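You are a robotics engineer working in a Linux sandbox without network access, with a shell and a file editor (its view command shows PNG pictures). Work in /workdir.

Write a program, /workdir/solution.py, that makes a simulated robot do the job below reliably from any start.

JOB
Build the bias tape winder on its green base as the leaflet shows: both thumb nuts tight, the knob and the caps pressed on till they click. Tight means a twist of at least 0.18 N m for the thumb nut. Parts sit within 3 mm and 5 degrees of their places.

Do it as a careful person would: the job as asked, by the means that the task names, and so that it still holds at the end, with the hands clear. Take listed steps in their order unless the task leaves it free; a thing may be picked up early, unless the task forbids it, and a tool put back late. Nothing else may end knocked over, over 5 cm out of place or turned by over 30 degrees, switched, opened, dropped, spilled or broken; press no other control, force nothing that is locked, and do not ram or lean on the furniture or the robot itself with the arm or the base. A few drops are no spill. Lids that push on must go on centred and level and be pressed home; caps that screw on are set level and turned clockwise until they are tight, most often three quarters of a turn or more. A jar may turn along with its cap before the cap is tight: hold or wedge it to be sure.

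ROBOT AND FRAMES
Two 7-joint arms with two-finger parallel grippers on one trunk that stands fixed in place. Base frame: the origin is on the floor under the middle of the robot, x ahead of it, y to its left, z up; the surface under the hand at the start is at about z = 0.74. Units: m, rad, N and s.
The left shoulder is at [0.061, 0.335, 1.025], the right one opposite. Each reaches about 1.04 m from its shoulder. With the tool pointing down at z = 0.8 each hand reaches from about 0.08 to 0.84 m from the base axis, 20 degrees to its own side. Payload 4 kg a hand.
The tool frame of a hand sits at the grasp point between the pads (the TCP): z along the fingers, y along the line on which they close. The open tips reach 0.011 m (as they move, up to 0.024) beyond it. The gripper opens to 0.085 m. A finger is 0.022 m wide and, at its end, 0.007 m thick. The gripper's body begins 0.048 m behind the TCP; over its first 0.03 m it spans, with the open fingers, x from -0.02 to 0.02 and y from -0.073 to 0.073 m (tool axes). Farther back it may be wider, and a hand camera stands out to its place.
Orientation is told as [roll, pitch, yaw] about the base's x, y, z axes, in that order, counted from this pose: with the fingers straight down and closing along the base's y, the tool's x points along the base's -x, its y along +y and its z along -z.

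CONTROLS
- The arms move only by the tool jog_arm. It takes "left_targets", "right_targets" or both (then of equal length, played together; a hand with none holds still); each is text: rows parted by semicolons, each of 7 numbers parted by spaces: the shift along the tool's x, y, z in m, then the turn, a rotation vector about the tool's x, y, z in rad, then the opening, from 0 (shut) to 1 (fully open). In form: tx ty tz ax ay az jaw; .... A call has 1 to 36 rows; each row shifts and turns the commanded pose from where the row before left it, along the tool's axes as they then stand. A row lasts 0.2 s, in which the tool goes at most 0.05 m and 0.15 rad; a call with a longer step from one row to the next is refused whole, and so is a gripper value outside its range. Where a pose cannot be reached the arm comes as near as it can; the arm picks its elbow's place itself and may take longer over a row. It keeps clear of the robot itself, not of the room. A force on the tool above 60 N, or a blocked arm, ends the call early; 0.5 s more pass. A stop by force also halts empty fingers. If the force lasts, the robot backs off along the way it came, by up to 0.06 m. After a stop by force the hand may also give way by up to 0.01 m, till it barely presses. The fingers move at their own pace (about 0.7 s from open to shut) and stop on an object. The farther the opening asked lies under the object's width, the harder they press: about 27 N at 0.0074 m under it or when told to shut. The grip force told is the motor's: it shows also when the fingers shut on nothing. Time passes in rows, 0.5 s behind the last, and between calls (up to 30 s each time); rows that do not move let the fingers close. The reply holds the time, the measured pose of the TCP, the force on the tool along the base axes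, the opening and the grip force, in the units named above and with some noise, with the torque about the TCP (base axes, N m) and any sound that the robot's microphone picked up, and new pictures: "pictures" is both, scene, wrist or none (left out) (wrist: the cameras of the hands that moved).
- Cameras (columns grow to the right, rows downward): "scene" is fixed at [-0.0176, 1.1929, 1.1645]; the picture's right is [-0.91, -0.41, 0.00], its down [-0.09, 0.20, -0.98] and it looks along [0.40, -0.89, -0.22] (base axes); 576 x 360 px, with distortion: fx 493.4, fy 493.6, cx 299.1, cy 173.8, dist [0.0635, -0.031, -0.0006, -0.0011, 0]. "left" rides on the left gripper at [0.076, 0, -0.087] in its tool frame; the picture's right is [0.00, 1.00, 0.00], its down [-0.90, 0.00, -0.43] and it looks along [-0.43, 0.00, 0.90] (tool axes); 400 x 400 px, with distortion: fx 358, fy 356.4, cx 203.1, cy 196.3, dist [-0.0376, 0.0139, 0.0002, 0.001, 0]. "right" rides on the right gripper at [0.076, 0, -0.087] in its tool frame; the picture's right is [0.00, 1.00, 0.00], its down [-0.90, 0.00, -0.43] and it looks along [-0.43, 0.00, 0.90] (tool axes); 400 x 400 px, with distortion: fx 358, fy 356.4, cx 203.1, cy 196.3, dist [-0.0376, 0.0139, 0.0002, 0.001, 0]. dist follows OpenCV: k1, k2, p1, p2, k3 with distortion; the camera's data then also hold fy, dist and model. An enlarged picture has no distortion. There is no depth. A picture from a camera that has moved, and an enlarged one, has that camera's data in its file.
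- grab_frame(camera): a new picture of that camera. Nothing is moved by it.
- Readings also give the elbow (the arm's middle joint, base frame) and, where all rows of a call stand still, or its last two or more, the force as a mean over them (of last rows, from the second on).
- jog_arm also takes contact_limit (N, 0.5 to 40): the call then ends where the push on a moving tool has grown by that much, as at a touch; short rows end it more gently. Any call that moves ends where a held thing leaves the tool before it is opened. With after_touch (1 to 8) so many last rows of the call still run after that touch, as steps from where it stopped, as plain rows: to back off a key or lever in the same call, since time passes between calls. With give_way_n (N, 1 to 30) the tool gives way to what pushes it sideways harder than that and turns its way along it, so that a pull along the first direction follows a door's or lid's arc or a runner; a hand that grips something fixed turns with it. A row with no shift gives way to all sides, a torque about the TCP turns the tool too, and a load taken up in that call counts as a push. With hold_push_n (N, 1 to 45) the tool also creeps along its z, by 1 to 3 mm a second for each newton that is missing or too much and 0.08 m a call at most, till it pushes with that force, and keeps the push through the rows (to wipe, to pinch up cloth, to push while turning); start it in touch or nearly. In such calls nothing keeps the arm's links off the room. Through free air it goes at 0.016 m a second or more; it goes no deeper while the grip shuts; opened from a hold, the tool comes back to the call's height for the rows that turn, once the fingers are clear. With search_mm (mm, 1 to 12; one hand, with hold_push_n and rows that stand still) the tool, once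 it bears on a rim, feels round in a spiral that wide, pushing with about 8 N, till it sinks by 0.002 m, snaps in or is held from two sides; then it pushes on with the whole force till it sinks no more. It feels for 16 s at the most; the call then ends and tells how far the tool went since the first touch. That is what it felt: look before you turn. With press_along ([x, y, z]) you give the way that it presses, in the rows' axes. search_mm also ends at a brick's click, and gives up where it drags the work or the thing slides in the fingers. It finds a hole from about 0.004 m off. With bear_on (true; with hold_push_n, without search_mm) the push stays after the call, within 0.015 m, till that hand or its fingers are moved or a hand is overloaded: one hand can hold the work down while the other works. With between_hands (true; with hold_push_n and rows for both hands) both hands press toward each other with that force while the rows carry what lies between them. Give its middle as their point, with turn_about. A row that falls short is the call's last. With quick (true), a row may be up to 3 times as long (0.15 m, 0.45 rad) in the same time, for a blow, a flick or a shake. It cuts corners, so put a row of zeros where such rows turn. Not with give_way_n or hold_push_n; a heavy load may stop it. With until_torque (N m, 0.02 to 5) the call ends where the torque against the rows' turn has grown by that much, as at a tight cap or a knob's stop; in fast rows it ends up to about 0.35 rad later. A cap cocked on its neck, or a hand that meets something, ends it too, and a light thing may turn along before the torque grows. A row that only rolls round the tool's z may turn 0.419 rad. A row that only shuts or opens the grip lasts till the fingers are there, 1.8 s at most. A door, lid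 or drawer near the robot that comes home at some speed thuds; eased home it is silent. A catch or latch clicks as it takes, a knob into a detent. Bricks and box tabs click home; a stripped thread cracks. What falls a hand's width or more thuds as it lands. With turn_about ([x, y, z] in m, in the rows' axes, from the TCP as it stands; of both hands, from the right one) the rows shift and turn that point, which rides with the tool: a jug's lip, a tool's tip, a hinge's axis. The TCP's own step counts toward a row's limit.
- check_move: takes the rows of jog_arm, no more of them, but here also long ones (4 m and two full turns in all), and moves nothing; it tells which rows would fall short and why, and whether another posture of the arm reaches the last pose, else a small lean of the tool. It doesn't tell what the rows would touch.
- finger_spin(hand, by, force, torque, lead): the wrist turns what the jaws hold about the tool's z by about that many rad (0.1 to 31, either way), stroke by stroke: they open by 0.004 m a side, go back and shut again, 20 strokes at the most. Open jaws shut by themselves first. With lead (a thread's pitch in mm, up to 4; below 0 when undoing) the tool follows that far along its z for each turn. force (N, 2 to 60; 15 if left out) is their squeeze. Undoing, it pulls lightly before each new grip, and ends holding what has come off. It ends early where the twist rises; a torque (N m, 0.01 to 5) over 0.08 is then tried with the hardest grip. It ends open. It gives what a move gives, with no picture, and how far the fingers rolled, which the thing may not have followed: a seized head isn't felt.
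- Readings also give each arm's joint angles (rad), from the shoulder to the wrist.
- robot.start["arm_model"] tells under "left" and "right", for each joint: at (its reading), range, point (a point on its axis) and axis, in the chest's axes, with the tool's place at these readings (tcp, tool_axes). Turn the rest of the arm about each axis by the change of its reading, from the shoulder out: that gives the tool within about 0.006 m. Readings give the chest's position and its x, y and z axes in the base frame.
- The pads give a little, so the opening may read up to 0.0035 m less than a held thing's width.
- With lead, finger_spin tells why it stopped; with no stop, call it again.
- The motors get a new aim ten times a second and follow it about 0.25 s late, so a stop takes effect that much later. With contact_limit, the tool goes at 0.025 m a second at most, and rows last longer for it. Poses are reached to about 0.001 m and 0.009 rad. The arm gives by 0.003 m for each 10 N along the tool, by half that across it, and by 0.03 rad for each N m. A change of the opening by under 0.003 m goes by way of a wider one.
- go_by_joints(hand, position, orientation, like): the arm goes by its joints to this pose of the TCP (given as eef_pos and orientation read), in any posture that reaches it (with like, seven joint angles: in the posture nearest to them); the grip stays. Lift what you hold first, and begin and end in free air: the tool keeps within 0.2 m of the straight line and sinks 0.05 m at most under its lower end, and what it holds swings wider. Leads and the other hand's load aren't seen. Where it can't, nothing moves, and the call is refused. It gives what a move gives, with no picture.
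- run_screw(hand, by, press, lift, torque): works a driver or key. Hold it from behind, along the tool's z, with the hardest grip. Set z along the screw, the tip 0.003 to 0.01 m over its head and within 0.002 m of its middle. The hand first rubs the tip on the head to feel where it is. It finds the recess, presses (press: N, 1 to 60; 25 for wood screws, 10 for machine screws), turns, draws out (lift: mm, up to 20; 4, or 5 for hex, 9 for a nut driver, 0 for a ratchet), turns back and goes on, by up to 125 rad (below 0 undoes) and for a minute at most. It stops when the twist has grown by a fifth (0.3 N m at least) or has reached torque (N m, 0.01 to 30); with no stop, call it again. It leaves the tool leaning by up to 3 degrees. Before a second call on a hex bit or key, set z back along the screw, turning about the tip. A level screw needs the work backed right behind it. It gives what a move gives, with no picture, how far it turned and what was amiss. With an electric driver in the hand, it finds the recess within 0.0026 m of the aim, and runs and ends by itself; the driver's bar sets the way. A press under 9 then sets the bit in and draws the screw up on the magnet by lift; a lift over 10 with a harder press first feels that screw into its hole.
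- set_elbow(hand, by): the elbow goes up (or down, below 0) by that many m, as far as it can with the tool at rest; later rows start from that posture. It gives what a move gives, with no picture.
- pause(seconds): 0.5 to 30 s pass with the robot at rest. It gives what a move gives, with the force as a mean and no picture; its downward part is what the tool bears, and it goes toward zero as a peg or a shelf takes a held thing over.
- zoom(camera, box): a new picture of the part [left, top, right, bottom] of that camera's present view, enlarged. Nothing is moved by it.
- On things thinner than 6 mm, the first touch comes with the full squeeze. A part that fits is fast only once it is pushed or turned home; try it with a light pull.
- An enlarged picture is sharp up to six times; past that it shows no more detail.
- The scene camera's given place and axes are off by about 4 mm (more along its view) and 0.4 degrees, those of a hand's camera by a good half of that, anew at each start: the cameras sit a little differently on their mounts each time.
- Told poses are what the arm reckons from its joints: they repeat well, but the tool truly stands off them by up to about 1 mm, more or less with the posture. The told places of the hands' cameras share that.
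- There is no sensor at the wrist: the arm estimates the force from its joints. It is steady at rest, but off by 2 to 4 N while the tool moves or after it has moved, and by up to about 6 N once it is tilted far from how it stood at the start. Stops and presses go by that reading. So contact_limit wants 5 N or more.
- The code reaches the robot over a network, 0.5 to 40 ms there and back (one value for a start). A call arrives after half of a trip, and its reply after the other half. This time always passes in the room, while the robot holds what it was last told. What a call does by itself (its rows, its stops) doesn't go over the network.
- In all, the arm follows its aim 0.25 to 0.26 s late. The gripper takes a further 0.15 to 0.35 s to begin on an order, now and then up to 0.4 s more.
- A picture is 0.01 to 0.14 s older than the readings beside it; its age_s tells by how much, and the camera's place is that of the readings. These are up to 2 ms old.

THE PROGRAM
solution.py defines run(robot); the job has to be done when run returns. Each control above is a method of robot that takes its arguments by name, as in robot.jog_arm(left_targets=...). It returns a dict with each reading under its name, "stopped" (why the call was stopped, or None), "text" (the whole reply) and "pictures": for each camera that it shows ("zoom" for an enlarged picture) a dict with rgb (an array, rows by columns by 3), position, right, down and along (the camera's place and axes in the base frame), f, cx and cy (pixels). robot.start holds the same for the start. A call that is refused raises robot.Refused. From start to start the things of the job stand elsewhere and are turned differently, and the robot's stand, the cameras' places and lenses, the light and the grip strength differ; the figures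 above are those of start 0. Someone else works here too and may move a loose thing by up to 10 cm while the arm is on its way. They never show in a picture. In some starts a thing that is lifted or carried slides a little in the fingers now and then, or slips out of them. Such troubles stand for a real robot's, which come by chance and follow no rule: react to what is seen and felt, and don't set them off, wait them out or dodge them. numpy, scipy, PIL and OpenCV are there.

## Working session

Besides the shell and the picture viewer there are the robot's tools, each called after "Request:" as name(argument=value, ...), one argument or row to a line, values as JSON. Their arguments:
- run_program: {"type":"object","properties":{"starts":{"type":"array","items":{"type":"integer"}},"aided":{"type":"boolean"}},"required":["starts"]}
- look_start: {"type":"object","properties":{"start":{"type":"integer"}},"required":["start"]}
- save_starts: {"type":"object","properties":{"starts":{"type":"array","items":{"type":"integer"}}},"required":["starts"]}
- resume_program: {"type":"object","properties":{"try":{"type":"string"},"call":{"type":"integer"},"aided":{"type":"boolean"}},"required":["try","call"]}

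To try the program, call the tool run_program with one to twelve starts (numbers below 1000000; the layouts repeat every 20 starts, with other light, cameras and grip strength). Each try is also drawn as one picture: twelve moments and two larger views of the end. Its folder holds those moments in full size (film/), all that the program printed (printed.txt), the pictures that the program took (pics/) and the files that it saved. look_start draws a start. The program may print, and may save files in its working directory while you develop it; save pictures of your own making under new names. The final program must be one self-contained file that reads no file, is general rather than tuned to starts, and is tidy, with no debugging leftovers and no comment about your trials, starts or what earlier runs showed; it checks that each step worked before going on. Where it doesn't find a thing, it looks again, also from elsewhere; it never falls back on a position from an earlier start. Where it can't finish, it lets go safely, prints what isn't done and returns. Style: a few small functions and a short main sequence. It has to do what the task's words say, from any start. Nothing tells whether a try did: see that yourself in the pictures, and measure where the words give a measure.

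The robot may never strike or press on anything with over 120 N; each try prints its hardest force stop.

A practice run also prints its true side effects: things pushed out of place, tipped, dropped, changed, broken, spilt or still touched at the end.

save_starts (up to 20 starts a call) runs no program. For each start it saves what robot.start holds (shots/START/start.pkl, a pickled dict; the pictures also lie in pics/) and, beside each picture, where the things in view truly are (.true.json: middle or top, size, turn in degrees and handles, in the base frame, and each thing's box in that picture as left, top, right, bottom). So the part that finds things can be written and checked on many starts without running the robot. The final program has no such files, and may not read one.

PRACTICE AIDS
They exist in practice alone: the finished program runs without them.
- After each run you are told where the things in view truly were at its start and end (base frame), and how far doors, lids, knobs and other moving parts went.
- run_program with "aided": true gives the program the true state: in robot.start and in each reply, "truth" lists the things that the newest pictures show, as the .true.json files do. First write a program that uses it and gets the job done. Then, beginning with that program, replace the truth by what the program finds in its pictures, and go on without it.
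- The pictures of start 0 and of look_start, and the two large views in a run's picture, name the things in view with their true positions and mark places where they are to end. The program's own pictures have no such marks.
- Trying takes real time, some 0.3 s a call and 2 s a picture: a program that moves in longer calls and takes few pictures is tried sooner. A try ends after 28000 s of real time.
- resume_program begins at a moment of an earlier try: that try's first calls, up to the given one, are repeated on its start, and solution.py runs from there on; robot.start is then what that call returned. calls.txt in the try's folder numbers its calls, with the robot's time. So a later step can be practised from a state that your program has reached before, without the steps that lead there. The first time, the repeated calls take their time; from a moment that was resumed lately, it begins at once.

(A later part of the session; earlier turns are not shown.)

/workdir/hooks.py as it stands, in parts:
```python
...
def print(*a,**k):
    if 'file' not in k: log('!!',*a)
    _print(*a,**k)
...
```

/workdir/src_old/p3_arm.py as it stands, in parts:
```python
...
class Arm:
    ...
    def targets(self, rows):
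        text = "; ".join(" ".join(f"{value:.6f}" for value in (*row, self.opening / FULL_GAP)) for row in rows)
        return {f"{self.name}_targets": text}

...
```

```bash
cd /workdir && cat src/p7*.py; cat build.sh; cat hooks.py
```

```text
# ---------------------------------------------------------------- looking round

OVERVIEW = [(-0.07, 0.08), (-0.07, 0.33), (0.16, 0.33), (0.14, 0.08)]  # from the base, each arm to its own side


class Bench:
    """The arms and the things on the table, the base first."""

    def __init__(self, robot):
        self.arms = [Arm(robot, "left"), Arm(robot, "right")]
        self.things = []

    @property
    def kit(self):
        return self.things[0].place

    def loose(self, kind):
        return [thing for thing in self.things if thing.kind is kind and not thing.seat]

    def mounted(self, kind):
        return next(thing for thing in self.things if thing.kind is kind and thing.seat)

    def arm_near(self, y):
        return self.arms[int(y < 0)]

    def forget_misses(self):
        for arm in self.arms:
            arm.misses.clear()

    def screens(self, part):
        """The things that may stand in front of the part in a picture."""
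        return [(thing.kind.shape, thing.place) for thing in self.things
                if thing is not part and thing.kind not in (LEAFLET, FURNITURE)
                and norm(thing.middle - part.middle) < thing.kind.shape.radius + part.kind.shape.radius + 0.03]

    def travel(self, arm, hand, gap=None):
        """Takes a hand to a pose, with the other one out of the way."""
        for other in self.arms:
            if other is not arm and not other.parked:
                other.travel(other.park)
        arm.travel(hand, gap)


def overview(bench, arm, x, y):
    """A picture of the table round a point, from high up."""
    hands = {lean: pose(x, y, TABLE_Z, yaw=arm.side * np.pi / 2) @ pose(roll=lean) @ pose(z=0.25, pitch=0.25)
             for lean in np.arange(-0.5, 0.51, 0.05)}
    bench.travel(arm, arm.easiest(hands), FULL_GAP)
    return arm.look()


def close_view(bench, part, twist):
    """An enlarged picture of where the part is thought to be, with the wrist turned so far."""
    x, y, _ = part.middle
    arm = bench.arm_near(y)
    bearing = arm.polar(pose(x, y))[1]
    hands = {lean: aloft(pose(x, y, TABLE_Z, 0, lean, bearing + np.pi) @ pose(z=0.16, yaw=twist), TABLE_Z + 0.16)
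             for lean in np.arange(-0.2, 0.61, 0.05)}
    bench.travel(arm, arm.easiest(hands), FULL_GAP)
    return arm.look(part.middle, part.kind.shape.radius + 0.03, bench.screens(part))


def find_base(bench):
    for arm in bench.arms:
        arm.unwind(arm.park)
    for x, y in product((0.48, 0.62, 0.36), (0.05, -0.2, 0.25)):
        view = overview(bench, bench.arm_near(y), x, y)
        agreement, place = max(spot(view, BASE, tinted(view, BASE), BASE_Z), key=lambda pair: pair[0], default=(0, None))
        if agreement > 0.35:
            bench.things += [Thing(BASE, place), Thing(FURNITURE, place)]
            return
    raise Trouble("the base is not to be seen")


def survey(bench):
    """Looks over the table with both cameras, checks their mounts against the base and finds the parts."""
    x, y, z = bench.kit[:3, 3]
    views = []
    for arm in bench.arms:
        high, low = [overview(bench, arm, x + dx, y + dy * arm.side) for dx, dy in OVERVIEW], []
        for yaw in (0, np.pi):
            bench.travel(arm, pose(x, y, z + 0.16, yaw=yaw + 0.25 * arm.side))
            low.append(arm.look())
        arm.mount, arm.kit = fit_mount([high[0], high[-1], *low], BASE.shape, bench.kit)
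        for view in high + low:
            view.camera = view.told @ arm.mount
        if min(view.agreement(BASE.shape, arm.kit) for view in low) < 0.3:
            raise Trouble(f"the pictures of the {arm.name} camera do not agree on the base")
        views += high
    left, right = (arm.kit for arm in bench.arms)
    bench.things[0].place = nudged(left, (right - left)[:3, 3] / 2)
    identify(views, bench.kit, bench.things)
    for arm, leaflet in product(bench.arms, bench.loose(LEAFLET)):
        arm.fence = leaflet.cloud[:, 0].min() - 0.015
    for seat in SEATS:
        if missing(seat.kind, bench.things):
            look_for(bench, seat.kind, bench.kit[:2, 3])


def examine(bench, part):
    """Looks from three sides for a part near where it is expected; adds it to the things if it is there."""
    views = [close_view(bench, part, twist) for twist in (-2, 0, 2)]
    found = Thing(part.kind, locate(views, part))
    agreements = [view.agreement(part.kind.shape, found.place) for view in views]
    there = np.mean(agreements) > 0.42 and min(agreements) > 0.2 and not clashes(found, bench.things)
    if there:
        bench.things.append(found)
    return there


def look_for(bench, kind, near):
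    """Looks for a missing part, first round a point and then all over the table."""
    grid = [bench.kit[:2, 3] + step for step in product((-0.11, 0.04, 0.19), (-0.38, -0.22, -0.05, 0.05, 0.22, 0.38))]
    examined = []
    for x, y in [near, *sorted(grid, key=lambda point: norm(point - near))]:
        likely = [part for part in sightings(overview(bench, bench.arm_near(y), x, y), kind, bench.things)
                  if sum(norm(other.middle - part.middle) < 0.015 for other in examined) < 2][:3]
        if any(examine(bench, part) for part in likely):
            return
        examined += likely
    raise Trouble(f"the {kind.name} is not to be found")


def find_again(bench, part):
    bench.things.remove(part)
    if not examine(bench, part):
        look_for(bench, part.kind, part.middle[:2])


def inspect(bench, arm, part, reach, heights=(0,), leeway=ON_LEVEL):
    """Brings the part's pose up to date from a close picture; tells whether the picture shows it."""
    kind = part.kind
    view = arm.look(part.middle + (0, 0, np.mean(heights)), kind.shape.radius + reach + np.ptp(heights) / 3,
                    bench.screens(part))
    guesses = [raised(spun, height) for height in heights
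               for spun in (spins(kind, part.place) if kind.symmetry > 1 and len(heights) == 1 else [part.place])]
    place = in_phase(view, kind, fit([view], kind.shape, search(view, kind.shape, guesses, reach), leeway))
    shows = view.agreement(kind.shape, place) > 0.4
    if shows:
        part.place = place
    return shows


def reach_over(bench, part, height, gap):
    """Takes the handier arm's fingertips to a height over the top of a part, and returns that arm."""
    effort = effort_among(bench.things, part)
    (x, y, _), z = part.middle, apply(part.place, part.kind.shape.corners)[:, 2].max() + tip_depth(gap)
    ways = [(arm, pose(x, y, z, yaw=yaw_of(arm.aim) + turn), abs(turn) / 20)
            for arm in bench.arms for turn in np.arange(-6, 6) * TURN / 12]
    arm, hand, _ = min(ways, key=lambda way: effort(way[0], way[1], gap) + way[2])
    if effort(arm, raised(hand, height), gap) > HOPELESS:
        raise Trouble(f"no hand can get at the {part.kind.name}")
    bench.travel(arm, raised(hand, height), gap)
    return arm


# ---------------------------------------------------------------- handling parts

TOUCH = 9          # N
LIGHT = 1.8        # N: the lightest grip that holds a part
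LIFT = 0.05        # clears every loose part, wherever it has been put
CLEARANCE = 0.015
NUDGES = [(0, 0), (0, 0), (1.5, 0), (-1.5, 0), (0, 1.5), (0, -1.5), (3, 0), (-3, 0)]  # mm


def approach(bench, plan):
    """Takes the open hand over the part; tells whether the part lies as the plan has it."""
    part, expected = plan.part, plan.part.place
    try:
        bench.travel(plan.arm, raised(part.place @ plan.grip, LIFT), plan.width + FINGER_ROOM)
    except Trouble as trouble:
        print(f"{trouble}; trying another way")
        plan.arm.misses.append(part.place @ plan.grip)
        return False
    if not inspect(bench, plan.arm, part, 8 * MM):
        raise Lost(f"the {part.kind.name} is not where it was")
    return apart(part.place, expected) < 5 * MM and norm(turn_of(inv(expected) @ part.place)) < 0.12


def grip_lightly(arm, width):
    """Shuts the fingers on a frail part, each time from wide open and a little farther, till they just hold it."""
    for squeeze in np.arange(0, 4, 0.33) * MM:
        arm.set_opening(width + FINGER_ROOM)
        arm.set_opening(width - squeeze)
        if arm.grip_force > LIGHT:
            return


def grasp(plan):
    arm, part = plan.arm, plan.part
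    hand = part.place @ plan.grip
    arm.move(raised(hand, LIFT - 5 * MM), hand, step=0.005, rest=1, contact_limit=TOUCH)
    if apart(arm.pose, hand) > 3 * MM:
        raise Lost(f"the fingers met something at the {part.kind.name}")
    if part.kind.frail:
        grip_lightly(arm, plan.width)
    else:
        arm.set_opening(plan.width - 10 * MM)
    if abs(arm.gap - plan.width) > 4 * MM or arm.grip_force < LIGHT:
        raise Lost(f"the fingers missed the {part.kind.name}")
    arm.held = inv(arm.pose) @ part.place
    arm.held[1, 3] = inv(plan.grip)[1, 3]


def carry(bench, plan, place):
    """Takes the held part to a pose, rising as far as the things on the way demand."""
    arm, shape, hand = plan.arm, plan.part.kind.shape, place @ plan.grip
    cloud = np.concatenate([thing.cloud for thing in bench.things if thing is not plan.part])

    def blocked(stage):
        return min(room(shape.box, stage @ arm.held, cloud), room(hand_boxes(arm.gap), stage, cloud)) < CLEARANCE

    way = [raised(arm.aim, LIFT)]
    stages = arm.swing(way[0], at_height(hand, way[0][2, 3]), 0.029, shape.radius)
    for stage in stages + arm.arc(stages[-1], at_height(hand, way[0][2, 3]), 0.029):
        stage = at_height(stage, way[-1][2, 3])
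        while stage[2, 3] < 0.98 and blocked(stage):
            stage = raised(stage, 4 * MM)
        way += [at_height(way[-1], stage[2, 3]), stage]
    if max(map(arm.strain, way)) > 2 or not arm.move(*way, hand, step=0.03, rest=2):
        arm.travel(hand, bulk=shape.radius)


def check_hold(arm, kind):
    """Brings the pose of the part in the hand up to date from a picture."""
    place = arm.pose @ arm.held
    view = arm.look(apply(place, kind.shape.middle), kind.shape.radius + 8 * MM)
    place = search(view, kind.shape, [raised(place, slide) for slide in np.arange(-12, 8, 0.8) * MM], 0.8 * MM)
    place = fit([view], kind.shape, place, IN_HAND, FROM_AFAR, arm.pose)
    if view.agreement(kind.shape, place) < 0.3:
        raise Trouble(f"the {kind.name} does not sit in the fingers as it should")
    arm.held = inv(arm.pose) @ place


def hand_for(arm, kind, goal):
    """The pose of the hand that puts the held part at the goal."""
    if not kind.symmetry:
        goal = goal @ pose(yaw=yaw_of(inv(goal) @ arm.aim @ arm.held))
    return goal @ inv(arm.held)


def pass_gate(arm, kind, goal, gate, end):
    """Threads the held part over a pin that ends at the height gate over the goal, and on down to the height end."""
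    for x, y in NUDGES:
        check_hold(arm, kind)
        hand = hand_for(arm, kind, nudged(goal, apply(pose(yaw=yaw_of(arm.aim)), (x * MM, y * MM, 0))))
        arm.move(raised(hand, gate + 5 * MM), step=0.004, rest=2)
        arm.sink(hand[2, 3] + end, TOUCH)
        if arm.pose[2, 3] - hand[2, 3] < gate - 4 * MM:
            return
        arm.move(raised(arm.aim, 12 * MM), step=0.004, rest=2)
    raise Trouble(f"the {kind.name} does not go on")


def ease_down(arm, z):
    """Where the held part has caught on a shoulder, feels round with it till the hand is down at the height z."""
    for _ in range(3):
        if arm.pose[2, 3] > z + 3 * MM:
            down = -arm.pose[2, :3] * TO_TOOL[:3]
            arm.jog([STILL] * 2, hold_push_n=TOUCH, search_mm=2, press_along=down.tolist())
            arm.lose_aim()


def let_go(arm):
    arm.held = None
    arm.set_opening(arm.gap + FINGER_ROOM)
    arm.move(raised(arm.aim, 0.04), step=0.015, rest=2)


def insert(bench, plan, seat):
    """Puts the held part on its pin, and looks how far down it has gone."""
    arm, goal = plan.arm, plan.arm.kit @ plan.goal
    gates = (np.array(seat.gates) - seat.foot) * MM
    carry(bench, plan, raised(goal, gates[0] + CLEARANCE))
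    for gate, end in zip(gates, [*gates[1:] + CLEARANCE, plan.drop]):
        pass_gate(arm, seat.kind, goal, gate, end)
    if seat.kind is not NUT:
        ease_down(arm, hand_for(arm, seat.kind, goal)[2, 3] + plan.drop)
    let_go(arm)
    plan.part.place = goal
    if not inspect(bench, arm, plan.part, 1 * MM, np.arange(0, gates[-1], MM)[:30], ON_PIN) or not sits(plan.part, goal):
        raise Lost(f"the {seat.kind.name} does not show in its place")


def set_down(bench, plan, place):
    """Puts the held part down on the table; it has to be looked at anew after that."""
    carry(bench, plan, raised(place, CLEARANCE))
    plan.arm.sink((place @ plan.grip)[2, 3], TOUCH)
    let_go(plan.arm)
    plan.part.place = place


def attempt(bench, plan, seat):
    """Takes a part to its seat, or to a free spot if the seat is None. Whatever happens, the bench knows where it ends."""
    arm, part = plan.arm, plan.part
    try:
        if not approach(bench, plan):
            return
        grasp(plan)
        bench.forget_misses()
        try:
            if seat:
                return insert(bench, plan, seat)
            set_down(bench, plan, raised(arm.kit @ plan.goal, plan.drop))
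        except Trouble as trouble:
            print(f"{trouble}; putting it back")
            set_down(bench, plan, part.place)
    except Lost as loss:
        print(f"{loss}; looking for it")
        if arm.held is None:
            arm.misses.append(part.place @ plan.grip)
        else:
            part.place = fallen(part.kind, arm.pose @ arm.held, [thing for thing in bench.things if thing is not part])
        let_go(arm)
    find_again(bench, part)


def drag_free(bench, part):
    """Drags a part that no grip can get at a little way toward a free spot, with the shut fingertips on its top."""
    goals = next(free_spots(bench.things, part, every_way()), None)
    if not goals:
        raise Trouble(f"there is no free spot for the {part.kind.name}")
    arm = reach_over(bench, part, 0.008, 0)
    way = unit(((bench.kit @ goals[0])[:3, 3] - part.middle) * (1, 1, 0)) @ arm.aim[:3, :3]
    arm.sink(TABLE_Z + tip_depth(0), TOUCH)
    arm.jog([np.r_[way * 3 * MM, 0, 0, 0] * TO_TOOL] * 10, hold_push_n=TOUCH, give_way_n=20)
    arm.lose_aim()
    let_go(arm)
    bench.forget_misses()
    find_again(bench, part)


def goal_of(bench, seat):
    """The seat's pose in the base's axes, in step with the part that drives it."""
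    if not seat.driver:
        return pose(*np.r_[seat.at, seat.foot] * MM)
    driver = bench.mounted(seat.driver)
    arm = reach_over(bench, driver, 0.02, FULL_GAP)
    place = inv(arm.kit if inspect(bench, arm, driver, 3 * MM) else bench.kit) @ driver.place
    x, y = np.array(seat.at) * MM if seat.at else apply(place, np.r_[CRANK_PIN, 0] * MM)[:2]
    ahead = wrapped(yaw_of(place) - driver.seat.yaw, TURN / driver.kind.symmetry)
    return pose(x, y, seat.foot * MM, yaw=seat.yaw + seat.ratio * ahead)


def sits(part, goal):
    """Whether the part is on its pin and all the way down; a nut only as far as its thread lets it."""
    error, corners = inv(goal) @ part.place, part.kind.shape.corners
    proud = (apply(error, corners) - corners)[:, 2].max()
    return norm(error[:2, 3]) < 5 * MM and proud < (11 if part.kind is NUT else 5) * MM and tilt_of(error) < 0.1


def mount(bench, seat):
    """Puts a part on the seat and returns it; begins anew where a step fails."""
    for _ in range(12):
        goal, parts = goal_of(bench, seat), bench.loose(seat.kind)
        plans = [plan_to_seat(bench.arms, bench.things, part, seat, goal) for part in parts]
        plan = min(plans, key=lambda plan: plan.cost - 300 * plan.part.place[2, 3]) if all(plans) else None
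        part = parts[plans.index(plan)]
        stuck = sum(len(arm.misses) for arm in bench.arms) > 2
        if plan and not stuck:
            attempt(bench, plan, seat)
        elif not stuck and (detour := plan_detour(bench.arms, bench.things, part)):
            attempt(bench, detour, None)
        else:
            drag_free(bench, part)
        for part in bench.loose(seat.kind):
            if sits(part, bench.kit @ goal):
                part.seat = seat
                return part
    raise Trouble(f"the {seat.kind.name} could not be mounted")


# ---------------------------------------------------------------- fastening

NUT_WIDTH = NUT.handles[0].width * MM
THREAD = 7.8 * MM            # how far a nut goes down its stud
LEAD = 1.25 * MM / TURN      # and how far with each rad
ROLL, STROKE = 0.4, 11       # rad in a row, rows in a stroke
FIRM = 21                    # N: such a grip slips on a nut only once it is tight, and spares the thread
TIGHT = 0.2                  # N m


def grip_firmly(arm):
    """Shuts the fingers on the nut till the grip is firm or as hard as it gets, and returns that opening."""
    for squeeze in (5 * MM, 8.5 * MM, 12 * MM, NUT_WIDTH):
        arm.set_opening(NUT_WIDTH - squeeze)
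        if arm.grip_force > FIRM:
            break
    return arm.opening


def stroke(arm, firm, rows, lead):
    """Turns the nut clockwise, and the wrist back with open fingers; tells whether nothing stopped the hand."""
    for arm.opening, row in ((firm, (0, 0, lead * ROLL, 0, 0, ROLL)), (NUT_WIDTH + 8 * MM, (0, 0, 0, 0, 0, -ROLL))):
        if not arm.jog([STILL] + [row] * rows):
            return False
    return True


def feels_tight(arm):
    """Tries the nut with a hard grip; tells whether the twist rose far enough."""
    text = arm.note(arm.robot.finger_spin(hand=arm.name, by=0.6, force=30, torque=TIGHT))["text"]
    arm.lose_aim()
    return "torque asked for" in text or any(float(twist) >= TIGHT for twist in re.findall(r"about ([\d.]+) N m", text))


def screw_down(arm, nut, seat):
    """Turns the nut down its stud; tells whether it feels tight. Feeling can ease it, so a short stroke comes last."""
    way = np.clip((nut.place - seat)[2, 3] + 1.5 * MM, MM, THREAD)
    hand = nudged(arm.aim, (seat - arm.aim)[:3, 3] + (0, 0, way + 5 * MM + tip_depth(NUT_WIDTH)))
    hand = arm.from_polar(*arm.polar(hand)[:5], STROKE * ROLL / 2)
    arm.move(raised(hand, 0.02), rest=2)
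    arm.sink(hand[2, 3], TOUCH)
    firm = grip_firmly(arm)
    return (all(stroke(arm, firm, STROKE, LEAD) for _ in np.arange(0, way, STROKE * ROLL * LEAD))
            and any(feels_tight(arm) for _ in range(3)) and stroke(arm, firm, 5, 0))


def tighten(bench, nut):
    """Turns the nut till it feels tight and is seen to lie on the plate."""
    for _ in range(5):
        arm = reach_over(bench, nut, 0.015, NUT_WIDTH + FINGER_ROOM)
        seat = arm.kit @ goal_of(bench, nut.seat)
        tight = screw_down(arm, nut, seat)
        let_go(arm)
        nut.place = seat
        if inspect(bench, arm, nut, 1 * MM, np.arange(10) * MM, ON_PIN) and tight and apart(nut.place, seat) < 4 * MM:
            return
    raise Trouble("a thumb nut does not get tight")


def press_home(bench, last):
    """Presses the knob and the caps with shut fingers, the one put on last first, till each has clicked in."""
    parts = [last] + [thing for thing in bench.things if thing.seat and thing.kind in (KNOB, CAP) and thing is not last]
    for force, part in product((20, 30, 40), parts):
        arm = reach_over(bench, part, 0.008, 0)
        above = arm.aim
        arm.move(raised(above, -0.007))
        arm.jog([STILL] * 6, hold_push_n=force)
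        arm.lose_aim()
        arm.move(raised(above, 0.025), step=0.015, rest=2)
        if sum(hand.sounds.count("snap") - hand.sounds.count("pop") for hand in bench.arms) >= len(parts):
            return
    raise Trouble(f"the {last.kind.name} did not click in")


# ---------------------------------------------------------------- the job

def withdraw(bench):
    """Lets go of what the hands hold, as low as they can, and takes them out of the way."""
    for arm in bench.arms:
        try:
            if arm.held is not None:
                arm.sink(TABLE_Z, TOUCH)
                let_go(arm)
            arm.travel(arm.park)
        except (Trouble, Lost, arm.robot.Refused) as trouble:
            print(trouble)


def run(robot):
    bench, done = Bench(robot), 0
    try:
        find_base(bench)
        survey(bench)
        for seat in SEATS:
            part = mount(bench, seat)
            if seat.kind is NUT:
                tighten(bench, part)
            if seat.kind in (KNOB, CAP):
                press_home(bench, part)
            done += 1
        print("the winder is built")
    except (Trouble, robot.Refused) as trouble:
        print(f"giving up: {trouble}")
        print("not done:", ", ".join(seat.kind.name for seat in SEATS[done:]))
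    withdraw(bench)
cat src/p*.py hooks.py exp.py > solution.py && python -c "
import ast;ast.parse(open('/workdir/solution.py').read())"

# ---- development hooks
import pickle, time, traceback, os
np.set_printoptions(precision=2,suppress=True,linewidth=170)
LOG=[]; TAG=['']; TR=open('trace.txt','w'); CALLS=[0]; CLOCK=[0]; TRUTH=[None]; T0=time.time()
def six(T): return np.r_[T[:3,3]*1e3,Rotation.from_matrix(T[:3,:3]).as_euler('xyz',degrees=True)].round(1)
def log(*a): print('%4d %6.1f'%(CALLS[0],CLOCK[0]),*[('%.2f'%x if isinstance(x,(float,np.floating)) else x) for x in a],file=TR,flush=True)
class Spy:
    def __init__(s,r): s.r=r; s.start=r.start; s.Refused=r.Refused
    def __getattr__(s,n):
        f=getattr(s.r,n)
        def g(**k):
            CALLS[0]+=1
            try: o=f(**k)
            except s.Refused as e: log('  REFUSED',n,e); raise
            CLOCK[0]=o.get('clock',CLOCK[0])
            if 'truth' in o: TRUTH[0]=o['truth']
            ex=[l for l in o['text'].split('\n') if not l.startswith(('left_','right_','clock','chest','left joints','right joints','stops so','truth'))]
            if n not in('zoom','grab_frame','check_move') and (ex or o['stopped'] or (n=='go_by_joints' and CALLS[0]>3)):
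                h=k.get('hand') or ('left' if 'left_targets' in k else 'right')
                log('  >',n,{a:b for a,b in k.items() if not a.endswith('targets') and a not in('like','position','orientation')},'z %.1f'%(o[h+'_eef_pos'][2]*1e3),'F',o[h+'_force'],'T',o[h+'_torque'],'gap',o[h+'_finger_gap']*1e3,o[h+'_finger_force'],' | '.join(ex).replace('the force on the tool changed by as much as was asked','CONTACT').replace("; the commanded pose now lies on the row's line, as far along as the tool got",'')[:400])
            return o
        return g
_print=print
def print(*a,**k):
    if 'file' not in k: log('!!',*a)
    _print(*a,**k)
_look=Arm.look
def look_(self,*a,**k):
    v=_look(self,*a,**k)
    LOG.append(dict(tag=TAG[0]+'/'+traceback.extract_stack()[-2].name,arm=self.name,pose=self.pose,gap=self.gap,mount=self.mount,told=v.told,f=v.f,c=v.centre,rgb=v.rgb,clock=CLOCK[0],call=CALLS[0],kit=self.kit,held=self.held,truth=TRUTH[0],fits=[],things=[(t.kind.name,t.place) for t in BENCH[0].things]))
    v.index=len(LOG)-1
    return v
Arm.look=look_
def truth_near(l,n,c):
    T=[t for t in (l['truth'] or []) if (n in t['name'])]
    return min(T,key=lambda t:norm(c-t['centre'])) if T else None
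_fit=fit
def fit(views,shape,guess,*a,**k):
    P=_fit(views,shape,guess,*a,**k); v=views[0]
    if traceback.extract_stack()[-2].name not in('spot','locate'):
        n=[n for n,s in SHAPES.items() if s is shape][0]; ag=v.agreement(shape,P); l=LOG[v.index]; l['fits'].append((n,guess,P))
        c=apply(P,shape.middle); t=truth_near(l,n,c)
        if l['held'] is not None: guess=l['pose']@l['held']
        log('  fit',v.index,l['tag'].split('/')[1],l['arm'][0],'agr %.2f'%ag,'d',np.r_[(P-guess)[:3,3]@l['pose'][:3,:3]*1e3,np.degrees(turn_of(P@inv(guess))@l['pose'][:3,:3])].round(1),*(('err',((c-t['centre'])@l['pose'][:3,:3]*1e3).round(1),'tilt',t['tilt']) if t else ()))
    return P
_locate=locate
def locate(views,part):
    P=_locate(views,part); sh=part.kind.shape; c=apply(P,sh.middle); t=truth_near(LOG[-1],part.kind.name,c)
    for v in views: LOG[v.index]['fits'].append((part.kind.name,part.place,P))
    log('  locate',views[0].index,part.kind.name,'from',(part.middle*1e3).round(),'at',(c*1e3).round(),'tilt %.0f'%np.degrees(tilt_of(P)),'agr',np.array([v.agreement(sh,P) for v in views]),*(('err',((c-t['centre'])*1e3).round(1),'tilt',t['tilt']) if t else ()))
    return P
KINDS={k.name:k for k in (BASE,LEAFLET,FURNITURE)+BIG_KINDS+SMALL_KINDS}; ALLSEATS=list(SEATS); BENCH=[None]
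def save_state(b,i):
    st=dict(i=i,calls=CALLS[0],things=[(t.kind.name,t.place,ALLSEATS.index(t.seat) if t.seat else None) for t in b.things],arms=[{k:v for k,v in vars(a).items() if k not in('robot','reply','lens')}|dict(lens={k:v for k,v in a.lens.items() if k!='rgb'}) for a in b.arms])
    STATES[CALLS[0]]=pickle.dumps(st)
STATES={}; RESUME=None; UNTIL=99
_Bench=Bench
def Bench(robot):
    if not RESUME: BENCH[0]=_Bench(robot); return BENCH[0]
    st=pickle.loads(pickle.load(open(f'/workdir/runs/{RESUME[0]}/states.pkl','rb'))[RESUME[1]]); b=_Bench.__new__(_Bench); b.arms=[]
    for d in st['arms']:
        a=Arm.__new__(Arm); a.misses=[]; vars(a).update(d); a.robot=robot; b.arms.append(a)
    b.things=[Thing(KINDS[n],P,None if s is None else ALLSEATS[s]) for n,P,s in st['things']]; CALLS[0]=st['calls']; BENCH[0]=b
    for a in b.arms: a.fence=b.loose(LEAFLET)[0].cloud[:,0].min()-0.015
    return b
_goal_of=goal_of
def goal_of(b,seat):
    if traceback.extract_stack()[-2].name=='mount': save_state(b,ALLSEATS.index(seat)); log('  state')
    return _goal_of(b,seat)
_mount=mount
def mount(b,seat):
    i=ALLSEATS.index(seat)
    if i>=UNTIL: raise Trouble('until')
    TAG[0]=f'{i} {seat.kind.name}'; log('=====',i,seat.kind.name,'real %.0f'%(time.time()-T0))
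    p=_mount(b,seat); log('mounted',seat.kind.name,six(inv(b.kit)@p.place)); return p
_sink=Arm.sink
def sink_(s,z,f): _sink(s,z,f); log('  sunk short',(s.pose[2,3]-z)*1e3,'F',s.reply[s.name+'_force'],'gap',s.gap*1e3,s.reply[s.name+'_finger_force'])
Arm.sink=sink_
_attempt=attempt
def attempt(b,p,seat):
    log('  plan' if seat else '  DETOUR',p.arm.name,p.cost,'leans',np.array([tilt_of(p.part.place@p.grip),tilt_of(p.goal@p.grip)]),'drop %.0f'%(p.drop*1e3),'at',six(p.part.place),'to',six(p.goal)); _attempt(b,p,seat)
_identify=identify
def identify(v,k,t): _identify(v,k,t); log('found',len(t)-3,[six(a.kit)[[0,1,5]] for a in BENCH[0].arms])
_run=run; AFTER=lambda b:None
def run(robot):
    robot=Spy(robot)
    try:
        if RESUME:
            b=Bench(robot)
            for seat in ALLSEATS[sum(bool(t.seat) for t in b.things):UNTIL]:
                part=mount(b,seat)
                if seat.kind is NUT: tighten(b,part)
                if seat.kind in (KNOB,CAP): press_home(b,part)
        else: _run(robot)
        AFTER(BENCH[0])
    except Exception: log(traceback.format_exc()); _print(traceback.format_exc()[-500:])
    finally: pickle.dump(LOG,open('log.pkl','wb')); pickle.dump(STATES,open('states.pkl','wb'))
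_drag=drag_free
def drag_free(b,p): log('  DRAG',p.kind.name,six(inv(b.kit)@p.place)); _drag(b,p)
```

```bash
cd /workdir && cp -r src src_v6 && cat src/p*.py > /tmp/final.py && (python -m pyflakes /tmp/final.py 2>&1 | head); python - <<'E'
import ast,re,collections
s=open('/tmp/final.py').read()
t=ast.parse(s)
names=collections.Counter(re.findall(r'[A-Za-z_]\w*',s))
for n in ast.walk(t):
    if isinstance(n,(ast.FunctionDef,ast.ClassDef)) and names[n.name]<2: print('unused def',n.name)
for n in t.body:
    if isinstance(n,ast.Assign):
        for x in ast.walk(n.targets[0]):
            if isinstance(x,ast.Name) and names[x.id]<2: print('unused',x.id)
for f in ast.walk(t):
    if isinstance(f,ast.FunctionDef):
        used={x.id for x in ast.walk(f) if isinstance(x,ast.Name) and isinstance(x.ctx,ast.Load)}
        for a in f.args.args:
            if a.arg not in used and a.arg!='self': print('unused arg',f.name,a.arg)
        for x in ast.walk(f):
            if isinstance(x,ast.Name) and isinstance(x.ctx,ast.Store) and x.id not in used and x.id!='_': print('unused local',f.name,x.id)
L=s.split('\n')
print(collections.Counter(min(len(l)//5*5,140) for l in L if len(l)>=115))
E
cat exp.py | wc -c; sh build.sh
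```

```text
python3.13: No module named pyflakes
unused def __post_init__
Counter({115: 33, 120: 19, 125: 8, 130: 4})
0
```

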